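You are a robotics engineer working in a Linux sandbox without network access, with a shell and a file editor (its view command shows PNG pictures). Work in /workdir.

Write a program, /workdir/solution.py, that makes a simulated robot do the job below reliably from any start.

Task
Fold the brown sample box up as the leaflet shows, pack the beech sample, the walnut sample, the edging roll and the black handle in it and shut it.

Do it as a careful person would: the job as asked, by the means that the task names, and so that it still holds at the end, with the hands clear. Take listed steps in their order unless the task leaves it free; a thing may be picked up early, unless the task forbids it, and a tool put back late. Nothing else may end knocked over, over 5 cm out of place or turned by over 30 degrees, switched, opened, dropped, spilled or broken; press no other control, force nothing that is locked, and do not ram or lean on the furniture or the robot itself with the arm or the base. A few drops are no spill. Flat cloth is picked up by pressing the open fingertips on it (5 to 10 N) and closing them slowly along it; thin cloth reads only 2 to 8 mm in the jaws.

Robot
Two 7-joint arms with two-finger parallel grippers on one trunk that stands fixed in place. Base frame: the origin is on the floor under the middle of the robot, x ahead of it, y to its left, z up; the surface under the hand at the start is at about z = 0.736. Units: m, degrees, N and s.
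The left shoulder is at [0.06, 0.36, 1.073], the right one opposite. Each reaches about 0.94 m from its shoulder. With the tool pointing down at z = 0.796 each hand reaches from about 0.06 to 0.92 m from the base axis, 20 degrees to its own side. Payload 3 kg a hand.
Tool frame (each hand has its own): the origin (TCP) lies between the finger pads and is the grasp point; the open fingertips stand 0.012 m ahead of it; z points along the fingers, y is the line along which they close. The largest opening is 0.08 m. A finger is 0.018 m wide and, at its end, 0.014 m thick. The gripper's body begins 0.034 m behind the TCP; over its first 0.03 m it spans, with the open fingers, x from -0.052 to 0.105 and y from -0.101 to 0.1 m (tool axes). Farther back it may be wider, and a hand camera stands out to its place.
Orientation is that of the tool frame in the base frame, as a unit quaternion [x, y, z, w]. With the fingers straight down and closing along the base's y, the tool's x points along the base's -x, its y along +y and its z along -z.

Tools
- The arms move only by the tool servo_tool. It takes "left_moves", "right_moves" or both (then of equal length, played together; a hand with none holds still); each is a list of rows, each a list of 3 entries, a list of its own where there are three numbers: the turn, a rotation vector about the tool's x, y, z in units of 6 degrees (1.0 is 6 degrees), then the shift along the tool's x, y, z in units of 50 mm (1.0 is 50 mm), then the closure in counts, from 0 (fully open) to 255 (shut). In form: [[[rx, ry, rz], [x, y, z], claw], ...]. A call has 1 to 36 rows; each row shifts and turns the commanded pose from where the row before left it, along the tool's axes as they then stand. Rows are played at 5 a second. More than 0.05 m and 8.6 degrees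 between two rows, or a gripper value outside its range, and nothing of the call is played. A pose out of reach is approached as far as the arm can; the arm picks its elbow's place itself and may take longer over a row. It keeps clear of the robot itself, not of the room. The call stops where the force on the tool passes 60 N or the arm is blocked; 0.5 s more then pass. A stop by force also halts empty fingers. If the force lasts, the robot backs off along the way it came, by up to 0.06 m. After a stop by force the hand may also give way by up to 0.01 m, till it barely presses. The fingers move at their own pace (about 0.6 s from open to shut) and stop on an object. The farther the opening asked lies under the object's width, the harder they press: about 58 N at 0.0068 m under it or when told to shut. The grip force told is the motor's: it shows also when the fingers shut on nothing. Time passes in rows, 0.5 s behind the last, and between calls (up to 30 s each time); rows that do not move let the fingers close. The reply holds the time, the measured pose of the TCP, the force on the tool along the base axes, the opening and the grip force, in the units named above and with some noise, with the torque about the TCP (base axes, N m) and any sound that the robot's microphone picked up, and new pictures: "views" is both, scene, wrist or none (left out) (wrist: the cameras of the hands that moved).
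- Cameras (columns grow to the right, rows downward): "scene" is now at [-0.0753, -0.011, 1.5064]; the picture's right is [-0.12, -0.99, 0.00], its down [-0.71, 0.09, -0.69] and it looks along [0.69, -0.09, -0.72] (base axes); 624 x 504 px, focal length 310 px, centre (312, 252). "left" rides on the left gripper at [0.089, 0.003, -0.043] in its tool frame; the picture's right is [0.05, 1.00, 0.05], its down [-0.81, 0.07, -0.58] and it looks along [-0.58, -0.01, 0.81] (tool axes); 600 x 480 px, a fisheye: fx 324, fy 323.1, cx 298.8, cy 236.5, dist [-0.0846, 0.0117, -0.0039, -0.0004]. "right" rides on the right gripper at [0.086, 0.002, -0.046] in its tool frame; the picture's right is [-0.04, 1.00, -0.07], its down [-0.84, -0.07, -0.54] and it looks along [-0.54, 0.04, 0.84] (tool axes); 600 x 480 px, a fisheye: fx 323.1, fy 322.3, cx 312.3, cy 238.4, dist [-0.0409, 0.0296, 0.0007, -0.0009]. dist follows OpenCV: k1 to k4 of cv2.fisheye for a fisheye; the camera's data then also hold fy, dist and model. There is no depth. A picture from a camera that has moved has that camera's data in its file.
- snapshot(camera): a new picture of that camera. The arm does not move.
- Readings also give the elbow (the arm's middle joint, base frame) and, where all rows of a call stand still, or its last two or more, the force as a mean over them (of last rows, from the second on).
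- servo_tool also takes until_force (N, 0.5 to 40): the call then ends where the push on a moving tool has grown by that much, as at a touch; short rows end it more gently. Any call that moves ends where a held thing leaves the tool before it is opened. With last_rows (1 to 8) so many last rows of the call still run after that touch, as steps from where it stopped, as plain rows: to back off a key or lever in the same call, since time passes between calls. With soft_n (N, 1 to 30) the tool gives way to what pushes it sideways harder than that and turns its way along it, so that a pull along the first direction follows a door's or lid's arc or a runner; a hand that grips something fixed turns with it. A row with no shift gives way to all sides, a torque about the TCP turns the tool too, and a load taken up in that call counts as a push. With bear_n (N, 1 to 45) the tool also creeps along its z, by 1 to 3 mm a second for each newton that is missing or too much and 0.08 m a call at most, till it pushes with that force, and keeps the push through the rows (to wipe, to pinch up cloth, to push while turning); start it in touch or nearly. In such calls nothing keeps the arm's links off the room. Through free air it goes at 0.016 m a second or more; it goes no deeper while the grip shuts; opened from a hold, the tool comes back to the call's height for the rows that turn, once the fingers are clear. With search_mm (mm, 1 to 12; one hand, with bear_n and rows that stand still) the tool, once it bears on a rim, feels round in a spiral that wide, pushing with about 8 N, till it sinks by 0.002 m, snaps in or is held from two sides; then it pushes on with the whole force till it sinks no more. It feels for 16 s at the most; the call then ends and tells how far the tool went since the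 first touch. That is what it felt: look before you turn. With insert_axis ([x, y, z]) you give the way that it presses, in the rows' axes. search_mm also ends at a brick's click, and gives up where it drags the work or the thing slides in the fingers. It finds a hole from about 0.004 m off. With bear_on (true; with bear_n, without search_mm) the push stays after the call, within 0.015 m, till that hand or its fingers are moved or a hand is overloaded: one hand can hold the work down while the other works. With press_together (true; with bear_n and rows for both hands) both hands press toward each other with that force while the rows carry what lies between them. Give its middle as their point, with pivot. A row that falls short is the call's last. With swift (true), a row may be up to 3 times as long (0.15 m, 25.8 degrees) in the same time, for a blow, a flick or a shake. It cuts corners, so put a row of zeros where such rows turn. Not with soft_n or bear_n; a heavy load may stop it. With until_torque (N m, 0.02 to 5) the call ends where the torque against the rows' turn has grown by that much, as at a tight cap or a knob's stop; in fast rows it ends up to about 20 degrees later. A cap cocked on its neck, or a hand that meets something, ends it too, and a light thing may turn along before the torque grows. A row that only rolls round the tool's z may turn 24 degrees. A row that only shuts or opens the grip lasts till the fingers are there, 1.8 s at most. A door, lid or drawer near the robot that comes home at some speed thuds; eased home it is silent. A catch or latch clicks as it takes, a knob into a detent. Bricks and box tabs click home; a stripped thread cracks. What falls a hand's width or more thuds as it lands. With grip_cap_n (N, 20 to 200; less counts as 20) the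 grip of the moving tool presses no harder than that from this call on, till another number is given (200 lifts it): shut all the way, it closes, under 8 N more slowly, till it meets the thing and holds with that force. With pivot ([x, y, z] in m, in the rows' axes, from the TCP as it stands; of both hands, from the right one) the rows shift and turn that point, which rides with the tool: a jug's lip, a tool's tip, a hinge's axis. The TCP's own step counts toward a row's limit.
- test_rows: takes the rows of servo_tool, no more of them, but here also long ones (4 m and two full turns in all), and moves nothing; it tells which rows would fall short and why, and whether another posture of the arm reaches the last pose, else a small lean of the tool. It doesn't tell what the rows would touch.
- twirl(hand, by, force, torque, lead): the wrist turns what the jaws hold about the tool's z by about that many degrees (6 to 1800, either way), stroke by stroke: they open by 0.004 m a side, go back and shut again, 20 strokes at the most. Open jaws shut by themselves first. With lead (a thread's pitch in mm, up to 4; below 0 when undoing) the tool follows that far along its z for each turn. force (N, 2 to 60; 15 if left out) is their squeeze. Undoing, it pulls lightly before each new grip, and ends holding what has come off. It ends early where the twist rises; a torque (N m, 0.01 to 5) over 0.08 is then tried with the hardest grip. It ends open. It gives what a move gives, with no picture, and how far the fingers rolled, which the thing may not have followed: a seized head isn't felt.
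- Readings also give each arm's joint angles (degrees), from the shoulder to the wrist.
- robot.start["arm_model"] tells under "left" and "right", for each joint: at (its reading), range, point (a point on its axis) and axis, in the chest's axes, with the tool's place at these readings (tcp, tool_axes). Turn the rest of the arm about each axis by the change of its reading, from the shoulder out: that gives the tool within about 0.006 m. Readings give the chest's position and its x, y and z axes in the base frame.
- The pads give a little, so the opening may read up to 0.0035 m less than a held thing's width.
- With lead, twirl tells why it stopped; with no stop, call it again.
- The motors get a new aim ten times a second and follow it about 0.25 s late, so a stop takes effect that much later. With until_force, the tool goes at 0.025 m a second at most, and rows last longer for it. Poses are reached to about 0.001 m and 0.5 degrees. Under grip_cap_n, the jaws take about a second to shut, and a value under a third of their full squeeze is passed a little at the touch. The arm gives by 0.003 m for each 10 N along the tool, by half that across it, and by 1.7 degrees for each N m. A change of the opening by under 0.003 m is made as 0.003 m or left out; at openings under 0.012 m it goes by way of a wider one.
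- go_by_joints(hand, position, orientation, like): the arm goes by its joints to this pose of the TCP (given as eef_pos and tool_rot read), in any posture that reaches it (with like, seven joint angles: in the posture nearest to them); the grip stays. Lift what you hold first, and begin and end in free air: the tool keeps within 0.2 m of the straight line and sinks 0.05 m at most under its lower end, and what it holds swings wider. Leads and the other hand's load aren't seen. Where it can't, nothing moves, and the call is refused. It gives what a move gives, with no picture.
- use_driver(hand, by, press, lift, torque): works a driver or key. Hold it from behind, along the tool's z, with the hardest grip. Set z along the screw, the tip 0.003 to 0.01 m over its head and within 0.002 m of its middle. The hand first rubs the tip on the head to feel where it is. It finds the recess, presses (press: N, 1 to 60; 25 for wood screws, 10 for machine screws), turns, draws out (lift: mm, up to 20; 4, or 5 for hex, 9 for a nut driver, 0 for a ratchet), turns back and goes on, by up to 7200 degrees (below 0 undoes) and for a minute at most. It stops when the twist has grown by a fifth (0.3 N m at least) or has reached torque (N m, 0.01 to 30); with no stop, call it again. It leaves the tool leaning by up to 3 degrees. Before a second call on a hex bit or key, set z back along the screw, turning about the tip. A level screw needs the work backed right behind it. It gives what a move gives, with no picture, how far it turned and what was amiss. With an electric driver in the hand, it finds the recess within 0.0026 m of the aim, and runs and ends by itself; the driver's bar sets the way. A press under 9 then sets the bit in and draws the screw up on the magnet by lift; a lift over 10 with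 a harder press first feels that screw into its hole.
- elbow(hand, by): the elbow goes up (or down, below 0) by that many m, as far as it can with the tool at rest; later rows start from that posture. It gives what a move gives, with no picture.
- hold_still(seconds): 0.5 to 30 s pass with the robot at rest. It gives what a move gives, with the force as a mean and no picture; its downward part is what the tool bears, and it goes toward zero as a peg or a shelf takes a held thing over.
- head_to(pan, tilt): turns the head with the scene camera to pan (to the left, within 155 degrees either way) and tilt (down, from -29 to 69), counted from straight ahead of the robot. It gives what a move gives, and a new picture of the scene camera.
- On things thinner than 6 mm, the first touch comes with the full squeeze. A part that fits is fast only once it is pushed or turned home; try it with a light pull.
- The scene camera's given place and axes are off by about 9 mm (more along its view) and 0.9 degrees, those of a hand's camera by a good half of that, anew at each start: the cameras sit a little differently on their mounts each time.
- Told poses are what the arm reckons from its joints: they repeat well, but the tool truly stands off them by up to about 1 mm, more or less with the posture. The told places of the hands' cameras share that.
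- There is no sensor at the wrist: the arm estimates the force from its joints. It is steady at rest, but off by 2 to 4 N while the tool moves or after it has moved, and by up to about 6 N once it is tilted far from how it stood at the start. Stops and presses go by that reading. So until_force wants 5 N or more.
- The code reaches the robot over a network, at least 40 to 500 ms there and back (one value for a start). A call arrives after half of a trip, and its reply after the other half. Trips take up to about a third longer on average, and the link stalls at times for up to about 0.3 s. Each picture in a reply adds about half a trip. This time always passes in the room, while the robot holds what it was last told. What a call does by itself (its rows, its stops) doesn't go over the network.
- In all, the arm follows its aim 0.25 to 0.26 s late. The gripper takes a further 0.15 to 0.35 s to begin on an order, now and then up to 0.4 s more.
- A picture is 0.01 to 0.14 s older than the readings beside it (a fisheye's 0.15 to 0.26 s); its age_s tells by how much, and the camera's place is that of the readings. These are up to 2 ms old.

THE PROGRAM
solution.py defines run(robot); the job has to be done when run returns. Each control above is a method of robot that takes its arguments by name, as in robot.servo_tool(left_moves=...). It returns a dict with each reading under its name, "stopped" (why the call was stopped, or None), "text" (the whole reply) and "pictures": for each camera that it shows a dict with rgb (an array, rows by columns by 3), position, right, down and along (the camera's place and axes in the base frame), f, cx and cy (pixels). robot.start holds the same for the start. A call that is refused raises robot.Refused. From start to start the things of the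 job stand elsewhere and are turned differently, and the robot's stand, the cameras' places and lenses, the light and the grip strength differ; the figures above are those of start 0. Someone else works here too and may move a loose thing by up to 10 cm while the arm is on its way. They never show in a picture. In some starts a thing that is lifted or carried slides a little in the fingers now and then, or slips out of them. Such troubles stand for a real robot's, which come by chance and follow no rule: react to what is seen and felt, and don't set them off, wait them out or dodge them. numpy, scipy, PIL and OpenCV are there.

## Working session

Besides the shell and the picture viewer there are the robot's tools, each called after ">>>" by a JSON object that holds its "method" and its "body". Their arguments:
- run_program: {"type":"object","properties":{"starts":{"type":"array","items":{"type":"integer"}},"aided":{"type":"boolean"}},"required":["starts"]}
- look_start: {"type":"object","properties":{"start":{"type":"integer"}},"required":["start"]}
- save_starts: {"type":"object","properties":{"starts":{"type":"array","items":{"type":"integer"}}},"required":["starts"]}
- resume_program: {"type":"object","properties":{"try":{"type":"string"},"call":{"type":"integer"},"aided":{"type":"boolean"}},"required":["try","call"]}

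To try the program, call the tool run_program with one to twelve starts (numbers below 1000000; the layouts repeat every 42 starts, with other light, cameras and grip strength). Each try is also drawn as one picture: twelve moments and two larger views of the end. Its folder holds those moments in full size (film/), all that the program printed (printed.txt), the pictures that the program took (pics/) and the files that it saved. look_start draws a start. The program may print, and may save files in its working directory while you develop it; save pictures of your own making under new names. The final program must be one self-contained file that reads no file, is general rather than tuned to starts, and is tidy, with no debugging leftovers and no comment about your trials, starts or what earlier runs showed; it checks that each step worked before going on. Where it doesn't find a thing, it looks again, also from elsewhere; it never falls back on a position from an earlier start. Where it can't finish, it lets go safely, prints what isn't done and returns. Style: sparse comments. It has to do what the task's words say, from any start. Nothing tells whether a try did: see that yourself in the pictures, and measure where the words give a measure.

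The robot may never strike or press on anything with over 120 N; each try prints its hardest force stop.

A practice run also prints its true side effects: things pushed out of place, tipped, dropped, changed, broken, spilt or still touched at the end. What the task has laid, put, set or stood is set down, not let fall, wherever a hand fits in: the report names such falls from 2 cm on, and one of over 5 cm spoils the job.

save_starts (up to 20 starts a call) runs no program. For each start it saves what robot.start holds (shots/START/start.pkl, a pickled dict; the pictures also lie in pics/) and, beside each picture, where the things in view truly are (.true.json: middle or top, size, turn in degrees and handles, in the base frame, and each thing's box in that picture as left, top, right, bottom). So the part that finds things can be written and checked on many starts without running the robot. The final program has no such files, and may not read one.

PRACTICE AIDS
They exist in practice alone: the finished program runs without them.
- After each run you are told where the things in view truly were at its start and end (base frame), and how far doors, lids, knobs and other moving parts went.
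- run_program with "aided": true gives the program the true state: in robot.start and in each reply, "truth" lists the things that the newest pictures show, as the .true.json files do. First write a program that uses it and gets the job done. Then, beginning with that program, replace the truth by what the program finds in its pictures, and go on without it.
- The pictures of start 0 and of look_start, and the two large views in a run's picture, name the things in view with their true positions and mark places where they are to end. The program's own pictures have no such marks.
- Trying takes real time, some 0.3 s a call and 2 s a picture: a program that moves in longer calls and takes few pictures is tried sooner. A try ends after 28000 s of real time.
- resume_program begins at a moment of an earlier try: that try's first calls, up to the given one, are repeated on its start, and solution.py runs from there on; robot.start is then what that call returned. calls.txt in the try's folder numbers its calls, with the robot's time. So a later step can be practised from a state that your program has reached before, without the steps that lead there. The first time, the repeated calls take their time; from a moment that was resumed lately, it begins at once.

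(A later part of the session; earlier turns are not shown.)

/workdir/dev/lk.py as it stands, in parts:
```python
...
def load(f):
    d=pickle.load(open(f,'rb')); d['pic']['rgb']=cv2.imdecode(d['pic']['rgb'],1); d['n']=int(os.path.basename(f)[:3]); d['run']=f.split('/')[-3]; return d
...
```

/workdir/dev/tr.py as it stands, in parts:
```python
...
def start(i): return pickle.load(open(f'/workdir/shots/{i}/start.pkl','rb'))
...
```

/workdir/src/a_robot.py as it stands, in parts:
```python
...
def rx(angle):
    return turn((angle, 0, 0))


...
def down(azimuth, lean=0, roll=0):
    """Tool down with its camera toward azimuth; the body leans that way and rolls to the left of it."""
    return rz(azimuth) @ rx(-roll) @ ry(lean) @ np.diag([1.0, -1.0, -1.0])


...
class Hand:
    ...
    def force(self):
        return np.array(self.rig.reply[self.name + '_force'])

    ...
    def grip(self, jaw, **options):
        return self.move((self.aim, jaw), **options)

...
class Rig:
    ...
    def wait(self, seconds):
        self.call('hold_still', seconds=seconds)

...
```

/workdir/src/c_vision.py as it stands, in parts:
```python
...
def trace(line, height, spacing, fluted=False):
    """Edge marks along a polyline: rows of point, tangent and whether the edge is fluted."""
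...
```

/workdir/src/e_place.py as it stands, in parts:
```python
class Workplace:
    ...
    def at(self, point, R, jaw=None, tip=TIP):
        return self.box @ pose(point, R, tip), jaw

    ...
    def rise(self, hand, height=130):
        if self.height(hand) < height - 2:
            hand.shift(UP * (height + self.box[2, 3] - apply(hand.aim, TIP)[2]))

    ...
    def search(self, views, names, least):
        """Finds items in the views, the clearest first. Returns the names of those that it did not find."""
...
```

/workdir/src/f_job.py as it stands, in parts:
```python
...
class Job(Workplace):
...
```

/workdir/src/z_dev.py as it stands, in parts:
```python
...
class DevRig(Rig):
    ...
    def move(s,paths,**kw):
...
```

```bash
cd /workdir; dev/q 9; echo; grep -n "" runs/067_start123/trace.txt | awk -F: '{print $2 $3 $4 $5 $6 $7}' | awk '$1>=225 && $1<=300' | grep -v "view" | cut -c1-170
```

```text
== 067_start118: 
  ! 40 missing ['black handle'] [0 c51 z 0.1 [-0.  -0.6 -0.1]] 
== 067_start121: 
  ! 336 STOP row 4 (left hand): the force on the tool passed its limit a 
  FAILED 336 row 4 (left hand): the force on the tool passed its limit at 60 N (the readings are from after the stop)
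  ! 365 STOP row 3 (left hand): the force on the tool passed its limit a 
  FAILED 365 row 3 (left hand): the force on the tool passed its limit at 60 N (the readings are from after the stop)
== 067_start122: 
  ! 74 walnut sample not seen 
  ! 74 see walnut sample err [24.5 56.6] 2 
  ! 80 walnut sample not seen 
  ! 80 see walnut sample err [24.5 56.6] 2 
== 067_start123: 
  FAILED 248 the tabs did not click home 
   264 box moved [ 61.  -44.4] 9.7 
   289 box moved [-14.2  94.4] -0.3 
  ! 289 look err [-14.5  93.6  -0.2] 
  FAILED 296 the inner wall jams 
   313 box moved [ 14.9 -91.8] 0.5 
   323 box moved [ 4.3 73.7] 0.1 
  ! 323 look err [ 4.1 73.  -0. ] 
  FAILED 343 the tabs did not click home 
   359 box moved [ -4.5 -73.2] 0.2 
   369 box moved [-1.7 53.1] 2.7 
  ! 369 look err [-1.7 51.5  2.5] 
  FAILED 389 the tabs did not click home [8 c400 grips(0, 379)] 
FAILED the tabs did not click home 
== 067_start125: 
  FAILED 341 the tabs did not click home 
   368 box moved [-11.2 147. ] 0.3 
  ! 368 look err [-11.  146.1   0.3] 
  ! 373 STOP row 5 (left hand): the force on the tool passed its limit a 
  FAILED 373 row 5 (left hand): the force on the tool passed its limit at 64 N (the readings are from after the stop)
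   391 box moved [   7.8 -126.2] 2.6 
   396 box moved [-0.2  9.9] -0.5 
  ! 396 look err [-0.8  9.  -1. ] 
  ! 406 look err [-4.1  5.  -2.6] 
   415 box moved [-11.9  81.4] -0.4 
  ! 415 look err [-12.1  90.3  -0.3] 
  FAILED 423 the inner wall jams 
   439 box moved [ 13.7 -90.9] 0.2 
   449 box moved [-11.7  72.6] -0.2 
  ! 449 look err [-11.2  72.3  -0.2] 
  FAILED 458 the inner wall jams [8 c469 grips(0, 372)] 
FAILED the inner wall jams 
== 067_start135: [9 c372 items(5, 362)] 
== 067_start144: 
  ! 382 STOP row 3 (left hand): the force on the tool passed its limit a 
  FAILED 382 row 3 (left hand): the force on the tool passed its limit at 60 N (the readings are from after the stop)
  ! 619 look err [-0.1  3.6  0.2] 
== 067_start147: 
  ! 94 see black handle err [7.1 2.4] 0 
== 067_start149: 
   62 box moved [-42.8  24.7] 0.0 
  ! 62 look err [ 3.6 -2.1  1. ] 
  ! 412 beech sample not seen 
  ! 412 see beech sample err [-69.1  38.8] 2 
  ! 418 beech sample not seen 
  ! 418 see beech sample err [-69.1  38.8] 2 
  ! 561 look err [-0.5  5.2  0.1] 

225 lower servo t419
226 pinch servo t420
227 pinch servo t422 rF 2 -2 -1 rg2.8
228 travel servo t425
231 fold_front servo t429 side-=79 box 2 0 25 y-0 t11
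232 fold_front servo t431
233 fold_front servo t433 side-=90 front=13 top=6 inner=6 box 0 1 2 y-0 t0 re -0.4 0.1 4.2 rF 1 1 11
234 fold_front servo t437 ear--=89 front=78 box 3 3 1 y2 t0 rg3.2
235 fold_front servo t439 ear+-=93 front=90 top=42 inner=13 le -0.3 0.5 1.3 lF 1 -0 7
236 fold_front servo t440 ear+-=94 ear--=96 top=55 le 0.3 -3.5 2.5 lF -1 -9 5
237 fold_front servo t441 side+=86 top=68 inner=22
238 fold_front servo t442 ear+-=96 top=74 inner=30 le 0.1 -3.4 4.4 lF 3 -8 12
239 fold_front servo t444 side+=89 ear+-=93 ear--=92 top=87 inner=38 le -0.3 0.8 2.0 lF 1 -1 8
240 fold_front servo t445 ear--=90 top=96 inner=44
241 fold_front servo t446 side+=90 ear+-=90 inner=55
242 fold_front servo t447 inner=60 le -1.0 1.7 3.4 lF 1 2 12
243 fold_front servo t448 top=95 inner=64 box 2 1 1 y1 t0 le -1.4 3.1 2.8 lg24.8 re 1.4 -0.7 3.6 rg2.8
244 fold_front servo t450 front=89 top=88 inner=74 le -1.6 5.8 2.5 lF -2 12 12 lg21.0
245 fold_front servo t451
246 fold_front servo t453 top=86 inner=77 le -1.6 5.1 12.5 lF 5 16 36 lg20.3
247 fold_front servo t454 le -1.7 5.1 16.5 lF 8 17 46 rF 4 -3 5
248 fold_front servo t457 top=79 inner=73 lF 1 1 3
249 stand_back snaps t457
250 stand_back snaps t457
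251 stand_back snaps t457
252 stand_back servo t459
253 stand_back servo t460 re -0.9 0.0 0.3
254 rise servo t461 inner=71
255 rest servo t466 inner=69 box 3 -2 1 y-0 t0 rF 1 2 -0
256 stand_back servo t467 front=85 top=74 inner=63 back=2 lid=2 box 4 -16 19 y-0 t6 le 0.2 -0.3 -0.3
257 rise servo t468 front=83 top=70 inner=60 box 4 -22 86 y-0 t18
258 rest servo t471 ear+-=88 front=51 top=54 inner=46 box 61 -44 2 y10 t0 le -1.1 -0.8 -0.4
259 travel servo t475 back=-0 lid=0
260 settle go_by t477
265 rest servo t485 box 0 0 2 y0 t0
266 rest servo t486 le 0.2 -0.2 -0.1
267 travel servo t491
270 pinch servo t494
271 lower servo t496
272 pinch servo t497
273 pinch servo t498 rg2.8
274 carry servo t500 box -54 55 2 y-10 t0
275 let_go servo t502 box -0 1 2 y0 t0
276 rise servo t503
277 travel servo t504
280 travel servo t507
281 settle go_by t508
282 pinch servo t509
283 lower servo t511
284 pinch servo t513
285 pinch servo t514 rg2.8
286 travel servo t516
287 settle go_by t518
290 fold_front servo t522 front=18 top=76 inner=61 back=-2 box 17 -77 27 y0 t18 le 0.8 -2.4 3.4 lF 5 -4 9
291 fold_front servo t524 ear+-=106 ear--=107 top=98 inner=56 box 17 -75 28 y0 t19 le 0.4 -7.7 3.5 lF 3 -17 6 re -0.8 2.8 0.4 rF -0 8 3
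292 fold_front servo t526 ear+-=92 ear--=92 front=2 top=105 inner=64 back=-0 box 15 -87 2 y1 t0 le -0.3 -1.8 1.5 lF 1 -7 5 re -0.3 1.9 4.3 rF 1 10 10
293 fold_front servo t530 side+=88 ear+-=87 ear--=86 front=27 top=58 inner=46 box 16 -90 1 y0 t0 le -0.5 -0.3 -0.1 lF 2 -2 2 re 0.2 0.2 3.5 rF 2 4 8
294 fold_front servo t532 top=70 inner=54 lF 3 -2 7
295 fold_front servo t533 ear+-=91 ear--=89 front=31 top=73 le -0.2 -6.7 5.1 lF 9 -10 17 rg3.2
296 fold_front servo t534 le -0.3 -7.8 10.9 lF 11 -15 31 rF 1 5 -1
297 stand_back snaps t534
298 stand_back snaps t534
299 stand_back snaps t534
300 stand_back servo t536 ear+-=87 ear--=86 front=29 inner=46 le -0.6 -0.4 0.4 lF 1 -1 2 rF 3 -0 5 rg2.8
```

```bash
cd /workdir; dev/t 67_125 322 352 170; for r in 118 121 135; do echo == $r; grep fold_front runs/067_start$r/trace.txt | sed -n '11,20p' | sed 's/ servo t[0-9]*//' | cut -c1-150; done; ls runs/067_start123/pics | tail -32 | head -14
```

```text
324 fold_front side-=79 box -0 2 24 y0 t11 l:g2.7
325 fold_front
326 fold_front side-=90 front=12 top=6 inner=5 box -1 1 2 y0 t0 l:e 0.1 -0.1 -0.7 r:e 0.9 -0.4 4.5 r:F 0 6 10
327 fold_front front=79 box 2 3 1 y1 t0
328 fold_front ear+-=92 ear--=90 front=90 top=42 inner=13 l:e -0.8 0.3 1.3 l:F -1 1 5
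329 fold_front ear--=95 top=56 l:e -0.2 -4.1 1.7 l:F 1 -7 4
330 fold_front side+=86 ear+-=95 top=68 inner=19 l:e -0.3 -4.5 3.3
331 fold_front ear--=97 top=76 inner=29 l:F -1 -8 11
332 fold_front side+=89 ear+-=93 ear--=93 top=89 inner=36 l:e -0.8 -0.1 1.5 l:F 0 -0 7
333 fold_front top=96 inner=44
334 fold_front ear+-=90 ear--=90 top=98 inner=54 r:e 2.1 -0.3 3.9
335 fold_front inner=59 l:e -1.5 1.7 4.4 l:F -1 3 13
336 fold_front ear+-=92 ear--=92 top=82 inner=82 l:g20.2
337 fold_front ear+-=90 ear--=90 top=70 inner=103 box 1 1 1 y1 t0 l:e -1.9 4.2 4.2 l:F -1 9 13 l:g12.8
338 fold_front l:g12.2
339 fold_front inner=105 l:e -1.9 3.0 14.2 l:F 8 13 38 r:F 3 1 8
340 fold_front l:e -1.9 2.9 18.0 l:F 11 16 47 l:g11.8
341 fold_front inner=109 l:F -0 -0 0
342 stand_back snaps t579
343 stand_back snaps t579
344 stand_back snaps t579
345 stand_back r:F 1 4 2
346 stand_back l:e -2.8 1.6 17.6 r:e 0.5 0.2 -0.1
347 rise
348 rest
349 stand_back l:e -0.1 0.3 -0.6
350 rise
351 rest
352 travel r:e -0.7 0.7 1.7
== 118
319 fold_front inner=55
320 fold_front inner=61 l:e -0.1 1.0 3.2
321 fold_front ear--=92 top=72 inner=97 box 1 2 2 y0 t0 l:g15.8
322 fold_front ear--=90 top=68 inner=112 l:e -0.8 2.3 2.9 l:F 2 7 8 l:g9.0
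323 fold_front
324 fold_front top=72 inner=108 l:e -1.1 2.0 12.5 l:F 10 12 32
325 fold_front top=82 inner=99 l:e -1.3 1.8 14.2 l:g9.5
326 fold_front top=84 inner=96
327 fold_front top=87 inner=94 l:e -2.3 1.9 16.1 l:F 8 11 38
328 fold_front inner=91 l:F 2 -1 -1
== 121
265 fold_front ear--=91 inner=51
266 fold_front inner=59
267 fold_front ear+-=90 top=70 inner=110 l:e 0.0 -2.3 2.5 l:F 3 -7 7 l:g9.3 r:F 0 6 8
268 fold_front ear--=90 top=67 inner=113 box -1 1 1 y0 t0 l:e -1.3 0.4 2.0 l:F -1 2 10 r:F 2 1 7
269 fold_front
270 fold_front top=80 inner=100 l:e -1.6 0.1 10.5 l:F 5 4 27
271 fold_front top=85 inner=95 l:e -1.9 -0.2 13.6 l:F 7 6 36
272 fold_front top=91 inner=89 l:e -2.1 -0.0 15.4
273 fold_front l:F 1 -0 2
== 135
314 fold_front inner=52 box 1 1 1 y1 t0
315 fold_front inner=60 r:F 3 0 4
316 fold_front top=69 inner=111 l:e 0.6 -2.2 1.6 l:F 2 -7 2 l:g9.3
317 fold_front ear--=90 top=68 l:e -0.6 0.7 1.0 l:F 0 1 2
318 fold_front
319 fold_front top=81 inner=100 l:e -0.7 0.2 9.4 l:F 5 5 23
320 fold_front top=83 inner=97 l:e -0.7 0.3 12.8 l:F 8 7 30
321 fold_front top=88 inner=93
322 fold_front top=91 inner=90 l:e -1.4 0.2 15.4 l:F 6 8 36
323 fold_front l:F 1 0 -1
340_right.json
340_right.png
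352_right.json
352_right.png
354_right.json
354_right.png
365_left.json
365_left.png
387_scene.json
387_scene.png
388_left.json
388_left.png
389_right.json
389_right.png
```

```bash
cd /workdir; python3 - <<'E'
import glob,re
for f in sorted(glob.glob('runs/05[5-7]_start*/trace.txt'))+sorted(glob.glob('runs/06[0-9]_start*/trace.txt')):
    st={}; rows=[]
    for l in open(f):
        for k in ('inner','top','front','ear+-','ear--','side+','side-'):
            m=re.search(' '+re.escape(k)+r'=(\S+)',l)
            if m: st[k]=m[1]
        m=re.search(r'l:g(\S+)',l)
        if m: st['g']=m[1]
        m=re.search(r'l:e (\S+) (\S+) (\S+)',l)
        if m: st['e']=m[2]+','+m[3]
        if l.split()[1]=='fold_front': rows.append(dict(st))
    if len(rows)>15: print(f[6:17].replace('start',''),' | '.join('%s/%s g%s e%s'%(r.get('top'),r.get('inner'),r.get('g'),r.get('e')) for r in rows[11:14]))
E
```

```text
55_0/t 97/62 g9.0 e0.3,1.1 | 69/111 g9.0 e-1.3,2.9 | 69/112 g9.0 e2.7,2.3
55_15/ 97/59 g2.8 e1.5,0.6 | 70/110 g9.2 e-1.6,1.9 | 67/113 g9.2 e1.0,1.3
55_2/t 97/60 g3.1 e0.3,1.2 | 69/111 g9.2 e-1.3,1.3 | 69/111 g9.2 e1.3,1.0
55_21/ 97/63 g26.0 e-0.8,1.6 | 68/112 g9.0 e-2.8,0.9 | 65/115 g9.0 e-0.1,0.4
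55_3/t 98/58 g24.8 e1.0,1.5 | 68/112 g9.2 e-1.2,1.8 | 65/115 g9.2 e1.2,1.6
55_9/t 97/60 g25.2 e0.2,2.5 | 68/112 g9.1 e-2.1,2.0 | 67/113 g9.1 e1.3,1.9
56_18/ 97/61 g25.9 e-0.3,0.4 | 72/108 g9.2 e-2.5,0.8 | 70/110 g9.2 e0.0,0.3
56_26/ 98/57 g2.9 e0.4,2.2 | 70/110 g9.3 e-2.2,2.2 | 68/112 g9.3 e0.4,1.7
56_3/t 98/59 g9.9 e0.7,1.4 | 67/113 g9.2 e-1.4,2.1 | 64/116 g9.2 e1.1,1.8
56_33/ 97/60 g2.7 e0.8,1.4 | 70/110 g9.4 e-1.8,1.3 | 70/110 g9.4 e1.3,1.0
56_40/ 97/58 g20.2 e0.6,1.8 | 71/99 g14.9 e0.6,1.8 | 69/111 g9.1 e2.0,2.7
57_43/ 97/58 g2.9 e-0.5,2.1 | 70/110 g9.5 e-2.3,2.0 | 70/110 g9.5 e0.2,1.3
57_46/ 97/60 g2.9 e0.4,1.1 | 80/84 g20.9 e0.4,1.1 | 71/109 g9.4 e0.4,1.1
57_47/ 97/60 g5.9 e1.8,4.2 | 80/84 g19.5 e1.8,4.2 | 70/109 g9.9 e1.8,4.2
57_50/ 98/58 g2.8 e-0.6,2.8 | 71/109 g9.5 e-2.8,1.7 | 71/109 g9.5 e-0.2,1.2
57_52/ 97/59 g20.3 e1.7,3.3 | 75/93 g17.2 e1.7,3.3 | 71/109 g9.0 e1.7,3.3
57_59/ 97/60 g2.9 e1.0,3.2 | 69/111 g9.4 e-2.0,3.8 | 69/111 g9.4 e1.4,3.1
57_65/ 97/60 g3.0 e0.9,2.2 | 69/111 g9.2 e-2.5,1.7 | 69/111 g9.2 e0.7,0.8
57_66/ 97/60 g32.5 e1.3,3.4 | 77/88 g18.3 e1.3,3.4 | 70/109 g9.9 e2.7,3.3
57_67/ 98/58 g4.6 e1.6,1.0 | 69/111 g9.2 e-2.5,1.1 | 69/111 g9.2 e1.2,0.6
66_100 97/58 g24.0 e1.3,5.8 | 81/82 g19.8 e1.3,5.8 | 70/108 g9.7 e1.3,5.8
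66_103 5/-2 g14.8 e-0.8,-0.1 | 5/-2 g3.0 e-0.8,-0.1 | 5/-2 g3.0 e-0.8,-0.1
66_106 97/58 g31.8 e1.0,2.1 | 69/111 g9.2 e-1.9,1.6 | 67/113 g9.2 e1.2,1.2
66_115 97/59 g2.7 e1.3,1.9 | 71/100 g15.3 e-0.1,2.4 | 69/111 g9.2 e2.2,2.3
66_116 97/62 g13.8 e1.0,0.7 | 70/110 g9.2 e-1.5,0.9 | 70/110 g9.2 e1.3,0.2
66_119 97/60 g30.8 e1.9,4.2 | 77/90 g17.8 e1.9,4.2 | 70/109 g9.8 e3.1,3.9
66_120 97/60 g2.8 e1.1,3.3 | 79/86 g19.6 e1.1,3.3 | 72/108 g9.2 e1.1,3.3
66_91/ 97/61 g24.4 e1.6,1.4 | 68/112 g9.2 e-1.6,1.7 | 66/114 g9.2 e1.9,1.3
66_95/ 98/59 g2.9 e1.6,0.7 | 74/95 g17.4 e0.1,1.6 | 70/110 g9.2 e2.0,1.1
67_118 97/61 g24.4 e1.0,3.2 | 72/97 g15.8 e1.0,3.2 | 68/112 g9.0 e2.3,2.9
67_121 98/59 g2.0 e0.3,2.2 | 70/110 g9.3 e-2.3,2.5 | 67/113 g9.3 e0.4,2.0
67_122 97/58 g2.9 e1.1,1.9 | 69/111 g9.1 e-1.8,1.7 | 67/113 g9.1 e1.0,1.3
67_123 96/60 g2.8 e1.7,3.4 | 95/64 g24.8 e3.1,2.8 | 88/74 g21.0 e5.8,2.5
67_125 98/59 g2.7 e1.7,4.4 | 82/82 g20.2 e1.7,4.4 | 70/103 g12.8 e4.2,4.2
67_135 98/60 g2.9 e0.4,1.9 | 69/111 g9.3 e-2.2,1.6 | 68/111 g9.3 e0.7,1.0
67_144 98/59 g2.8 e1.3,3.3 | 70/111 g9.6 e-2.1,2.7 | 70/111 g9.2 e1.4,2.0
67_147 96/59 g3.0 e0.7,2.1 | 80/84 g20.7 e0.7,2.1 | 69/109 g9.9 e0.7,2.1
67_149 97/58 g24.5 e1.6,3.5 | 70/110 g9.2 e-1.3,3.9 | 68/112 g9.2 e2.6,3.7
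```

```bash
cd /workdir; cat dev/x; sed -n '238,244p' runs/067_start123/calls.txt | cut -c1-150; ls runs/067_start123/looks | tr '\n' ' '; ls runs/067_start123/pics | grep -E "^2[45]" | tr '\n' ' '; python3 - <<'E'
from PIL import Image
import glob
fs=sorted(glob.glob('/workdir/runs/067_start123/pics/24*.png')+glob.glob('/workdir/runs/067_start123/pics/25*.png'))[:3]
ims=[Image.open(f).resize((500,400)) for f in fs]; W=Image.new('RGB',(1500,400))
for i,m in enumerate(ims): W.paste(m,(500*i,0))
W.save('/workdir/dev/a.png')
E
```

```text
#!/bin/bash
cd /workdir; cat src/[a-y]_*.py dev/x_head.py - > solution.py; python3 -c "import ast;ast.parse(open('solution.py').read())"
238 442.3 s servo_tool
239 443.5 s servo_tool
240 444.7 s servo_tool
241 446.2 s servo_tool
242 447.1 s servo_tool
243 448.3 s servo_tool
244 449.9 s servo_tool
004.pkl 007.pkl 010.pkl 013.pkl 023.pkl 027.pkl 030.pkl 033.pkl 036.pkl 039.pkl 046.pkl 048.pkl 052.pkl 071.pkl 079.pkl 090.pkl 093.pkl 113.pkl 122.pkl 139.pkl 144.pkl 161.pkl 167.pkl 184.pkl 189.pkl 206.pkl 211.pkl 221.pkl 230.pkl 262.pkl 264.pkl 269.pkl 279.pkl 289.pkl 311.pkl 313.pkl 323.pkl 357.pkl 359.pkl 369.pkl 242_left.json 242_left.png 247_right.json 247_right.png 258_right.json 258_right.png 
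```

View /workdir/dev/a.png

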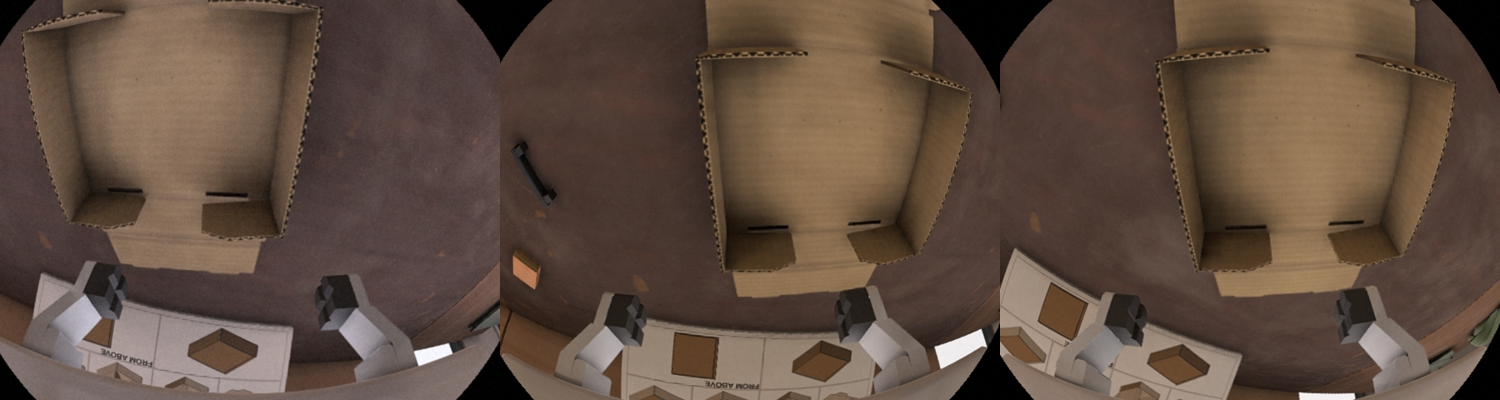

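```bash
cd /workdir; cat dev/x_head.py; cat > dev/x_sq.py <<'E'
import pickle
def setup(robot,run,look):
    job=Job(robot); d=pickle.load(open(f'/workdir/runs/{run}/looks/{look}.pkl','rb')); job.box=d['box']; left=job.left
    def inner(y, z, roll, jaw, closed=None):
        return job.at((30, y, z), rx(roll) @ down(0), jaw if closed is None else closed, (0, jaw / 2, 12))
    left.aim,left.jaw=inner(-84,10,-3,28)
    def show(tag):
        T={t['name'][17:]:t for t in job.rig.reply.get('truth') or []}; R=job.box[:3,:3].T
        print(tag,*['%s=%.0f'%(k[:5],T[k]['now']) for k in ('front wall','wall top','inner wall') if k in T],'g%.1f'%left.gap,'grip%.0f'%job.rig.reply['left_finger_force'],'e',(R@left.give).round(1),'F',(R@left.force).round(),'tilt',T.get('',{}).get('tilt'),'clicks',job.rig.clicks)
    return job,left,inner,show
E
cat dev/x_sq.py - <<'E' | dev/x
def run(robot):
    job,left,inner,show=setup(robot,'067_start123',262); show('start')
    left.move(inner(-83,15,-3,28),step=3); show('up')
    left.move(*[inner(-83, 15, -3, 22, 0)] * 3, may_stop=True); show('sq')
    left.move(*[inner(-83, 15, 0, jaw, 0) for jaw in (14, 14, 14, 10, 10)], may_stop=True); show('sq2')
E
```

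```text
class X:
    def __init__(s,robot,name):
        s.job=Job(robot); s.rig=s.job.rig; s.h=s.job.right; s.name=name; s.h.jaw=0 if s.h.gap<50 else s.h.gap; s.T0=s.h.pose; s.p0=None
    def show(s,tag):
        r=s.rig.call('snapshot',camera='right'); t=[t for t in r['truth'] if t['name']==s.name]
        p=apply(inverse(s.T0),1000*np.array(t[0]['centre'])) if t else None
        print('%-12s t%.0f'%(tag,s.rig.reply['time_s']),'item',p is not None and p.round(),t and (t[0]['yaw'],t[0]['tilt']),'tcp',(inverse(s.T0)@s.h.pose)[:3,3].round(1),'gap %.1f'%s.h.gap,'F',s.h.force.round(1))
```

>>> {"method": "resume_program", "body": {"try": "067_start123", "call": 242, "aided": true}}

```text
start 123: the program ran to its end; ended at 452 s after 3 calls; force stops 0; side effects: sb box front is still touched; sb box inner is still touched; sb box left side is still touched; picture: runs/068_start123/film.png
truly, at the start (base frame, m): brown sample box middle [0.559, 0.1, 0.75], turned 18.0 degrees; beech sample middle [0.752, -0.258, 0.758], turned -124.0 degrees; brown sample box inside top [0.558, 0.101, 0.752], turned 18.0 degrees; walnut sample middle [0.623, -0.312, 0.758], turned 61.0 degrees; edging roll middle [0.489, -0.311, 0.759], turned -6.0 degrees; black handle middle [0.581, -0.157, 0.755], turned -65.0 degrees; brown sample box right side middle [0.665, 0.133, 0.75], turned to 0.0 degrees (shut 90.0, open 0.0); brown sample box right back ear middle [0.633, 0.234, 0.75], turned to 0.0 degrees (shut 90.0, open 0.0); brown sample box back wall middle [0.527, 0.201, 0.75], turned to -0.0 degrees (shut 90.0, open 0.0); brown sample box right front ear middle [0.697, 0.031, 0.75], turned to -0.0 degrees (shut 90.0, open 0.0); brown sample box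 front wall middle [0.591, -0.002, 0.75], turned to -0.0 degrees (shut 90.0, open 0.0); brown sample box wall top middle [0.599, -0.028, 0.75], turned to -0.0 degrees (shut 90.0, open 0.0); brown sample box left side middle [0.453, 0.066, 0.75], turned to 0.0 degrees (shut 90.0, open 0.0); brown sample box inner wall middle [0.608, -0.054, 0.75], turned to 0.0 degrees (shut 90.0, open 0.0); aerial coupler middle [0.475, -0.561, 0.768], turned -93.0 degrees; brown sample box left back ear middle [0.421, 0.167, 0.75], turned to 0.0 degrees (shut 90.0, open 0.0)
truly, at the end (base frame, m): brown sample box middle [0.498, 0.14, 0.75], turned 128.0 degrees; beech sample middle [0.752, -0.258, 0.758], turned -124.0 degrees; brown sample box inside top [0.497, 0.139, 0.752], turned 128.0 degrees; walnut sample middle [0.623, -0.312, 0.758], turned 61.0 degrees; edging roll middle [0.489, -0.311, 0.759], turned -6.0 degrees; black handle middle [0.581, -0.157, 0.755], turned -65.0 degrees; brown sample box inner wall middle [0.553, 0.183, 0.777], turned to 82.7 degrees (shut 90.0, open 0.0); brown sample box front wall middle [0.563, 0.191, 0.775], turned to 88.8 degrees (shut 90.0, open 0.0); brown sample box right front ear middle [0.525, 0.233, 0.775], turned to 89.6 degrees (shut 90.0, open 0.0); brown sample box wall top middle [0.561, 0.189, 0.8], turned to 82.8 degrees (shut 90.0, open 0.0); brown sample box left back ear middle [0.474, 0.045, 0.775], turned to 89.9 degrees (shut 90.0, open 0.0); brown sample box left side middle [0.552, 0.072, 0.775], turned to 89.6 degrees (shut 90.0, open 0.0); brown sample box left front ear middle [0.596, 0.143, 0.775], turned to 89.5 degrees (shut 90.0, open 0.0); brown sample box right side middle [0.445, 0.208, 0.775], turned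 to 90.3 degrees (shut 90.0, open 0.0); brown sample box back wall middle [0.415, 0.074, 0.75], turned to 0.0 degrees (shut 90.0, open 0.0); brown sample box right back ear middle [0.401, 0.138, 0.775], turned to 90.8 degrees (shut 90.0, open 0.0)
truly, parts that move: brown sample box right side turns from 90 (shut) to 0 (open) degrees: 0 at the start, 0 to 154.1 on the way, 90.3 at the end; brown sample box right back ear turns from 90 (shut) to 0 (open) degrees: 0 at the start, -56.6 to 155.3 on the way, 90.8 at the end; brown sample box back wall turns from 90 (shut) to 0 (open) degrees: -0 at the start, -0.3 to -0 on the way, 0 at the end; brown sample box right front ear turns from 90 (shut) to 0 (open) degrees: -0 at the start, -56.6 to 147.7 on the way, 89.6 at the end; brown sample box front wall turns from 90 (shut) to 0 (open) degrees: -0 at the start, -0 to 90.8 on the way, 88.8 at the end; brown sample box wall top turns from 90 (shut) to 0 (open) degrees: -0 at the start, -0 to 97.5 on the way, 82.8 at the end; brown sample box left side turns from 90 (shut) to 0 (open) degrees: 0 at the start, 0 to 153.9 on the way, 89.6 at the end; brown sample box inner wall turns from 90 (shut) to 0 (open) degrees: 0 at the start, 0 to 82.7 on the way, 82.7 at the end
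start front=90 wall =97 inner=60 g28.7 grip2 e [-0.8  1.8  3.4] F [ 1.  2. 12.] tilt 90 clicks 0
up front=90 wall =97 inner=58 g28.3 grip1 e [-0.   0.6 -0.3] F [-2.  1.  4.] tilt 90 clicks 0
sq front=90 wall =89 inner=70 g23.1 grip22 e [-0.1  1.4 -0. ] F [-0.  3.  6.] tilt 90 clicks 0
sq2 front=89 wall =83 inner=83 g18.5 grip22 e [-0.7  4.1  0. ] F [-3.  8.  6.] tilt 90 clicks 0
```

```bash
cd /workdir; cat dev/x_sq.py - <<'E' | dev/x
def run(robot):
    job,left,inner,show=setup(robot,'067_start123',262); show('start'); print(robot.start['right_finger_force'])
    left.move(*[inner(-83, 10, -3, 22, 0)] * 3, may_stop=True, grip_cap_n=200); show('sq')
    job.rig.wait(1); show('wait'); job.rig.wait(3); show('wait')
    left.grip(30); show('open'); left.grip(0,grip_cap_n=100); show('cap100'); job.rig.wait(1); show('wait')
    left.grip(30); show('open'); left.grip(0,grip_cap_n=200); show('cap200'); job.rig.wait(1); show('wait')
    left.grip(60); job.rise(left); 
    for cap in (20,30,200):
        left.grip(20); left.grip(0,grip_cap_n=cap); job.rig.wait(1); show(cap)
E
```

```text
(no output)
```

>>> {"method": "resume_program", "body": {"try": "067_start123", "call": 242, "aided": true}}

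```text
start 123: the program ran to its end; ended at 478 s after 20 calls; force stops 0; side effects: sb box left side is still touched; picture: runs/069_start123/film.png
truly, at the start (base frame, m): brown sample box middle [0.559, 0.1, 0.75], turned 18.0 degrees; beech sample middle [0.752, -0.258, 0.758], turned -124.0 degrees; brown sample box inside top [0.558, 0.101, 0.752], turned 18.0 degrees; walnut sample middle [0.623, -0.312, 0.758], turned 61.0 degrees; edging roll middle [0.489, -0.311, 0.759], turned -6.0 degrees; black handle middle [0.581, -0.157, 0.755], turned -65.0 degrees; brown sample box right side middle [0.665, 0.133, 0.75], turned to 0.0 degrees (shut 90.0, open 0.0); brown sample box right back ear middle [0.633, 0.234, 0.75], turned to 0.0 degrees (shut 90.0, open 0.0); brown sample box back wall middle [0.527, 0.201, 0.75], turned to -0.0 degrees (shut 90.0, open 0.0); brown sample box right front ear middle [0.697, 0.031, 0.75], turned to -0.0 degrees (shut 90.0, open 0.0); brown sample box front wall middle [0.591, -0.002, 0.75], turned to -0.0 degrees (shut 90.0, open 0.0); brown sample box wall top middle [0.599, -0.028, 0.75], turned to -0.0 degrees (shut 90.0, open 0.0); brown sample box left side middle [0.453, 0.066, 0.75], turned to 0.0 degrees (shut 90.0, open 0.0); brown sample box inner wall middle [0.608, -0.054, 0.75], turned to 0.0 degrees (shut 90.0, open 0.0); aerial coupler middle [0.475, -0.561, 0.768], turned -93.0 degrees; brown sample box left back ear middle [0.421, 0.167, 0.75], turned to 0.0 degrees (shut 90.0, open 0.0)
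truly, at the end (base frame, m): brown sample box middle [0.498, 0.139, 0.751], turned 128.0 degrees; brown sample box inside top [0.497, 0.137, 0.752], turned 128.0 degrees; walnut sample middle [0.623, -0.312, 0.758], turned 61.0 degrees; edging roll middle [0.489, -0.311, 0.759], turned -6.0 degrees; brown sample box left back ear middle [0.473, 0.044, 0.775], turned to 89.9 degrees (shut 90.0, open 0.0); brown sample box left side middle [0.552, 0.07, 0.775], turned to 89.9 degrees (shut 90.0, open 0.0); brown sample box wall top middle [0.56, 0.187, 0.801], turned to 69.9 degrees (shut 90.0, open 0.0); brown sample box back wall middle [0.415, 0.073, 0.751], turned to 0.0 degrees (shut 90.0, open 0.0); brown sample box inner wall middle [0.557, 0.184, 0.778], turned to 107.3 degrees (shut 90.0, open 0.0); brown sample box right front ear middle [0.525, 0.232, 0.775], turned to 89.6 degrees (shut 90.0, open 0.0); brown sample box front wall middle [0.563, 0.189, 0.775], turned to 89.7 degrees (shut 90.0, open 0.0); brown sample box right side middle [0.445, 0.207, 0.775], turned to 90.2 degrees (shut 90.0, open 0.0); brown sample box right back ear middle [0.401, 0.137, 0.775], turned to 90.7 degrees (shut 90.0, open 0.0); brown sample box left lid wing middle [0.395, -0.071, 0.751], turned to 0.1 degrees (shut 90.0, open 0.0); brown sample box lid middle [0.335, 0.011, 0.751], turned to -0.0 degrees (shut 90.0, open 0.0); brown sample box right lid wing middle [0.271, 0.088, 0.751], turned to 0.4 degrees (shut 90.0, open 0.0)
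truly, parts that move: brown sample box right side turns from 90 (shut) to 0 (open) degrees: 0 at the start, 0 to 90.3 on the way, 90.2 at the end; brown sample box right back ear turns from 90 (shut) to 0 (open) degrees: 0 at the start, 0 to 90.9 on the way, 90.7 at the end; brown sample box back wall turns from 90 (shut) to 0 (open) degrees: -0 at the start, -0 to -0 on the way, 0 at the end; brown sample box right front ear turns from 90 (shut) to 0 (open) degrees: -0 at the start, -0 to 90.7 on the way, 89.6 at the end; brown sample box front wall turns from 90 (shut) to 0 (open) degrees: -0 at the start, -0 to 90.5 on the way, 89.7 at the end; brown sample box wall top turns from 90 (shut) to 0 (open) degrees: -0 at the start, -0 to 97.4 on the way, 69.9 at the end; brown sample box left side turns from 90 (shut) to 0 (open) degrees: 0 at the start, 0 to 90 on the way, 89.9 at the end; brown sample box inner wall turns from 90 (shut) to 0 (open) degrees: 0 at the start, 0 to 110.2 on the way, 107.3 at the end
start front=90 wall =97 inner=60 g28.7 grip2 e [-0.8  1.8  3.4] F [ 1.  2. 12.] tilt 0 clicks 0
22.1
sq front=90 wall =95 inner=63 g25.2 grip21 e [-1.2  2.6  3. ] F [-1.  5. 12.] tilt 0 clicks 0
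wait front=90 wall =89 inner=71 g23.8 grip22 e [-1.2  2.1  3. ] F [-1.  4. 13.] tilt 0 clicks 0
wait front=90 wall =78 inner=88 g19.6 grip21 e [-1.1  0.2  3.2] F [-2. -1. 12.] tilt 0 clicks 0
open front=88 wall =74 inner=85 g30.4 grip2 e [-1.6  0.3  3.7] F [ 1. -0.  3.] tilt 0 clicks 0
cap100 front=90 wall =71 inner=101 g15.0 grip22 e [-0.  -1.6  3.7] F [ 1. -5.  4.] tilt 0 clicks 0
wait front=90 wall =69 inner=109 g10.5 grip22 e [ 0.3 -2.7  3.9] F [ 4. -8.  6.] tilt 0 clicks 0
open front=88 wall =70 inner=93 g30.4 grip1 e [ 0.5 -2.6  4.4] F [ 0. -1.  4.] tilt 0 clicks 0
cap200 front=90 wall =69 inner=109 g10.1 grip22 e [ 0.8 -3.6  3.6] F [ 0. -4.  2.] tilt 0 clicks 0
wait front=90 wall =70 inner=110 g9.1 grip22 e [ 1.  -4.   3.8] F [ 1. -6.  2.] tilt 0 clicks 0
20 front=90 wall =70 inner=108 g0.0 grip16 e [ 1.   0.2 -0.7] F [ 1. -1.  1.] tilt 0 clicks 0
30 front=90 wall =70 inner=108 g0.0 grip17 e [ 0.7  0.1 -0.5] F [ 1. -1.  1.] tilt 0 clicks 0
200 front=90 wall =70 inner=107 g0.0 grip17 e [ 0.8  0.3 -0.4] F [ 1. -1.  1.] tilt 0 clicks 0
```

```bash
cd /workdir; grep -rl "finger_force" runs/06[6-9]* | head -3; grep -rhoE "grip ?[0-9]+|ff[0-9. ]+" runs/0[0-4]*/printed.txt | sort | uniq -c | sort -rn | head; cat dev/x_sq.py - <<'E' | dev/x
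def run(robot):
    job,left,inner,show=setup(robot,'067_start123',262); show('start')
    left.move(inner(-83, 14, -3, 28), step=3)
    left.move(*[inner(-83, 14, -3, 22, 5)] * 3, may_stop=True, grip_cap_n=199); show('sq'); print(job.rig.reply['text'][-600:])
    for k in range(8):
        if left.gap<10: break
        left.grip(left.gap+6); 
        left.move(*[inner(-83, 14, 0, max(10,left.gap-12), 0)] * 10, may_stop=True); show('sq')
    left.move(*[inner(-83, 12, 0, 10, 0)] * 3, grip_cap_n=20, may_stop=True); show('cap')
    for z in (2,-2, -5, -8, -11):
        left.move(inner(-83, z, 0, 10, 0), step=1.5, may_stop=True); show(z)
        if left.force[2] > 38:
            break
    for k in range(3): job.rig.wait(1); show('wait')
    left.grip(40, may_stop=True); show('open')
E
```

```text
runs/068_start123/solution.py
runs/069_start123/solution.py
```

>>> {"method": "resume_program", "body": {"try": "067_start123", "call": 242, "aided": true}}

```text
start 123: the program ran to its end; ended at 476 s after 18 calls; force stops 0; side effects: sb box left side is still touched; picture: runs/070_start123/film.png
truly, at the start (base frame, m): brown sample box middle [0.559, 0.1, 0.75], turned 18.0 degrees; beech sample middle [0.752, -0.258, 0.758], turned -124.0 degrees; brown sample box inside top [0.558, 0.101, 0.752], turned 18.0 degrees; walnut sample middle [0.623, -0.312, 0.758], turned 61.0 degrees; edging roll middle [0.489, -0.311, 0.759], turned -6.0 degrees; black handle middle [0.581, -0.157, 0.755], turned -65.0 degrees; brown sample box right side middle [0.665, 0.133, 0.75], turned to 0.0 degrees (shut 90.0, open 0.0); brown sample box right back ear middle [0.633, 0.234, 0.75], turned to 0.0 degrees (shut 90.0, open 0.0); brown sample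 box back wall middle [0.527, 0.201, 0.75], turned to -0.0 degrees (shut 90.0, open 0.0); brown sample box right front ear middle [0.697, 0.031, 0.75], turned to -0.0 degrees (shut 90.0, open 0.0); brown sample box front wall middle [0.591, -0.002, 0.75], turned to -0.0 degrees (shut 90.0, open 0.0); brown sample box wall top middle [0.599, -0.028, 0.75], turned to -0.0 degrees (shut 90.0, open 0.0); brown sample box left side middle [0.453, 0.066, 0.75], turned to 0.0 degrees (shut 90.0, open 0.0); brown sample box inner wall middle [0.608, -0.054, 0.75], turned to 0.0 degrees (shut 90.0, open 0.0); aerial coupler middle [0.475, -0.561, 0.768], turned -93.0 degrees; brown sample box left back ear middle [0.421, 0.167, 0.75], turned to 0.0 degrees (shut 90.0, open 0.0)
truly, at the end (base frame, m): brown sample box middle [0.5, 0.139, 0.751], turned 128.0 degrees; brown sample box inside top [0.498, 0.138, 0.752], turned 128.0 degrees; walnut sample middle [0.623, -0.312, 0.758], turned 61.0 degrees; edging roll middle [0.489, -0.311, 0.759], turned -6.0 degrees; brown sample box front wall middle [0.564, 0.189, 0.775], turned to 89.4 degrees (shut 90.0, open 0.0); brown sample box inner wall middle [0.559, 0.185, 0.775], turned to 88.6 degrees (shut 90.0, open 0.0); brown sample box right front ear middle [0.527, 0.232, 0.775], turned to 89.6 degrees (shut 90.0, open 0.0); brown sample box wall top middle [0.562, 0.187, 0.8], turned to 90.5 degrees (shut 90.0, open 0.0); brown sample box left back ear middle [0.474, 0.044, 0.775], turned to 89.9 degrees (shut 90.0, open 0.0); brown sample box left side middle [0.553, 0.07, 0.775], turned to 90.0 degrees (shut 90.0, open 0.0); brown sample box right side middle [0.447, 0.207, 0.775], turned to 90.3 degrees (shut 90.0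, open 0.0); brown sample box back wall middle [0.416, 0.074, 0.75], turned to 0.0 degrees (shut 90.0, open 0.0); brown sample box right back ear middle [0.402, 0.138, 0.775], turned to 90.8 degrees (shut 90.0, open 0.0); brown sample box left lid wing middle [0.395, -0.07, 0.751], turned to 0.2 degrees (shut 90.0, open 0.0); brown sample box lid middle [0.336, 0.012, 0.751], turned to -0.0 degrees (shut 90.0, open 0.0); brown sample box right lid wing middle [0.271, 0.09, 0.751], turned to 0.4 degrees (shut 90.0, open 0.0)
truly, parts that move: brown sample box right side turns from 90 (shut) to 0 (open) degrees: 0 at the start, 0 to 90.3 on the way, 90.3 at the end; brown sample box right back ear turns from 90 (shut) to 0 (open) degrees: 0 at the start, 0 to 90.9 on the way, 90.8 at the end; brown sample box back wall turns from 90 (shut) to 0 (open) degrees: -0 at the start, -0 to 0.3 on the way, 0 at the end; brown sample box right front ear turns from 90 (shut) to 0 (open) degrees: -0 at the start, -0 to 90 on the way, 89.6 at the end; brown sample box front wall turns from 90 (shut) to 0 (open) degrees: -0 at the start, -0 to 90.5 on the way, 89.4 at the end; brown sample box wall top turns from 90 (shut) to 0 (open) degrees: -0 at the start, -0 to 97.4 on the way, 90.5 at the end; brown sample box left side turns from 90 (shut) to 0 (open) degrees: 0 at the start, 0 to 90.1 on the way, 90 at the end; brown sample box inner wall turns from 90 (shut) to 0 (open) degrees: 0 at the start, 0 to 110.1 on the way, 88.6 at the end
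start front=90 wall =97 inner=60 g28.7 grip2 e [-0.8  1.8  3.4] F [ 1.  2. 12.] tilt 0 clicks 0
sq front=90 wall =88 inner=72 g23.1 grip22 e [-0.2  1.5 -0.1] F [-2. -0.  3.] tilt 0 clicks 0
17.3, -19.5]
left_elbow: [0.271, 0.32, 1.319]
right_eef_pos: [0.5142, 0.0417, 0.7902]
right_tool_rot: [-0.323, 0.93, 0.058, 0.166]
right_force: [-2.5, 0.6, 7.4]
right_mean force: [-2.49, 0.54, 7.99]
right_wrist_torque: [0.16, -0.24, 0.01]
right_finger_gap: 0.0028
right_finger_force: 21.8
right_joint angles: [15.5, 37.7, 19.6, 119.5, -65.1, 9.5, 54.0]
right_elbow: [0.2981, -0.265, 1.2749]
left joints allow a turn about the tool's z of: [220.0, -180.0]
chest position: [-0.0, -0.0003, 1.0729]
chest axes: [[1.0, 0.0, 0.0001], [0.0, 1.0, 0.0001], [-0.0001, -0.0001, 1.0]]
head pan, tilt: [3.0, 48.0]
sq front=90 wall =76 inner=92 g17.5 grip22 e [ 0.8  0.2 -0.7] F [ 1. -2.  2.] tilt 0 clicks 0
sq front=90 wall =70 inner=104 g13.3 grip22 e [ 0.3  0.1 -1. ] F [1. 0. 2.] tilt 0 clicks 0
sq front=90 wall =69 inner=110 g9.8 grip22 e [ 0.5 -0.3 -0.8] F [ 3. -2.  3.] tilt 0 clicks 0
cap front=90 wall =70 inner=110 g9.1 grip22 e [ 0.6 -0.6  0.8] F [ 2. -3.  3.] tilt 0 clicks 0
2 front=90 wall =73 inner=108 g9.5 grip22 e [ 0.5 -0.7 10.5] F [10.  3. 28.] tilt 0 clicks 0
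-2 front=90 wall =80 inner=100 g9.5 grip22 e [ 0.3 -0.8 13. ] F [10.  3. 33.] tilt 0 clicks 2
-5 front=90 wall =82 inner=98 g9.5 grip22 e [-0.1 -0.8 14.1] F [10.  4. 36.] tilt 0 clicks 2
-8 front=90 wall =84 inner=97 g9.5 grip22 e [-1.1 -0.9 14.5] F [ 9.  5. 38.] tilt 0 clicks 2
-11 front=90 wall =87 inner=94 g9.5 grip22 e [-1.2 -0.7 16.7] F [11.  6. 43.] tilt 0 clicks 2
wait front=90 wall =91 inner=90 g9.5 grip22 e [-1.4 -0.7 16.2] F [10.  6. 43.] tilt 0 clicks 2
wait front=90 wall =91 inner=89 g9.5 grip22 e [-1.7 -0.8 16.2] F [ 7.  6. 42.] tilt 0 clicks 2
wait front=90 wall =91 inner=89 g9.5 grip22 e [-2.  -0.8 16.3] F [ 7.  6. 42.] tilt 0 clicks 2
open front=89 wall =90 inner=89 g39.5 grip0 e [-2.8 -1.1 16.4] F [ 0. -1.  3.] tilt 0 clicks 2
```

```bash
cd /workdir; dev/x <<'E'
def run(robot):
    job=Job(robot); h=job.left; out=[]
    for cap in (None,30,20,200):
        h.grip(20); h.grip(0,**({'grip_cap_n':cap} if cap else {})); job.rig.wait(1); out.append((cap,job.rig.reply['left_finger_force']))
    print(out)
E
```

```text
(no output)
```

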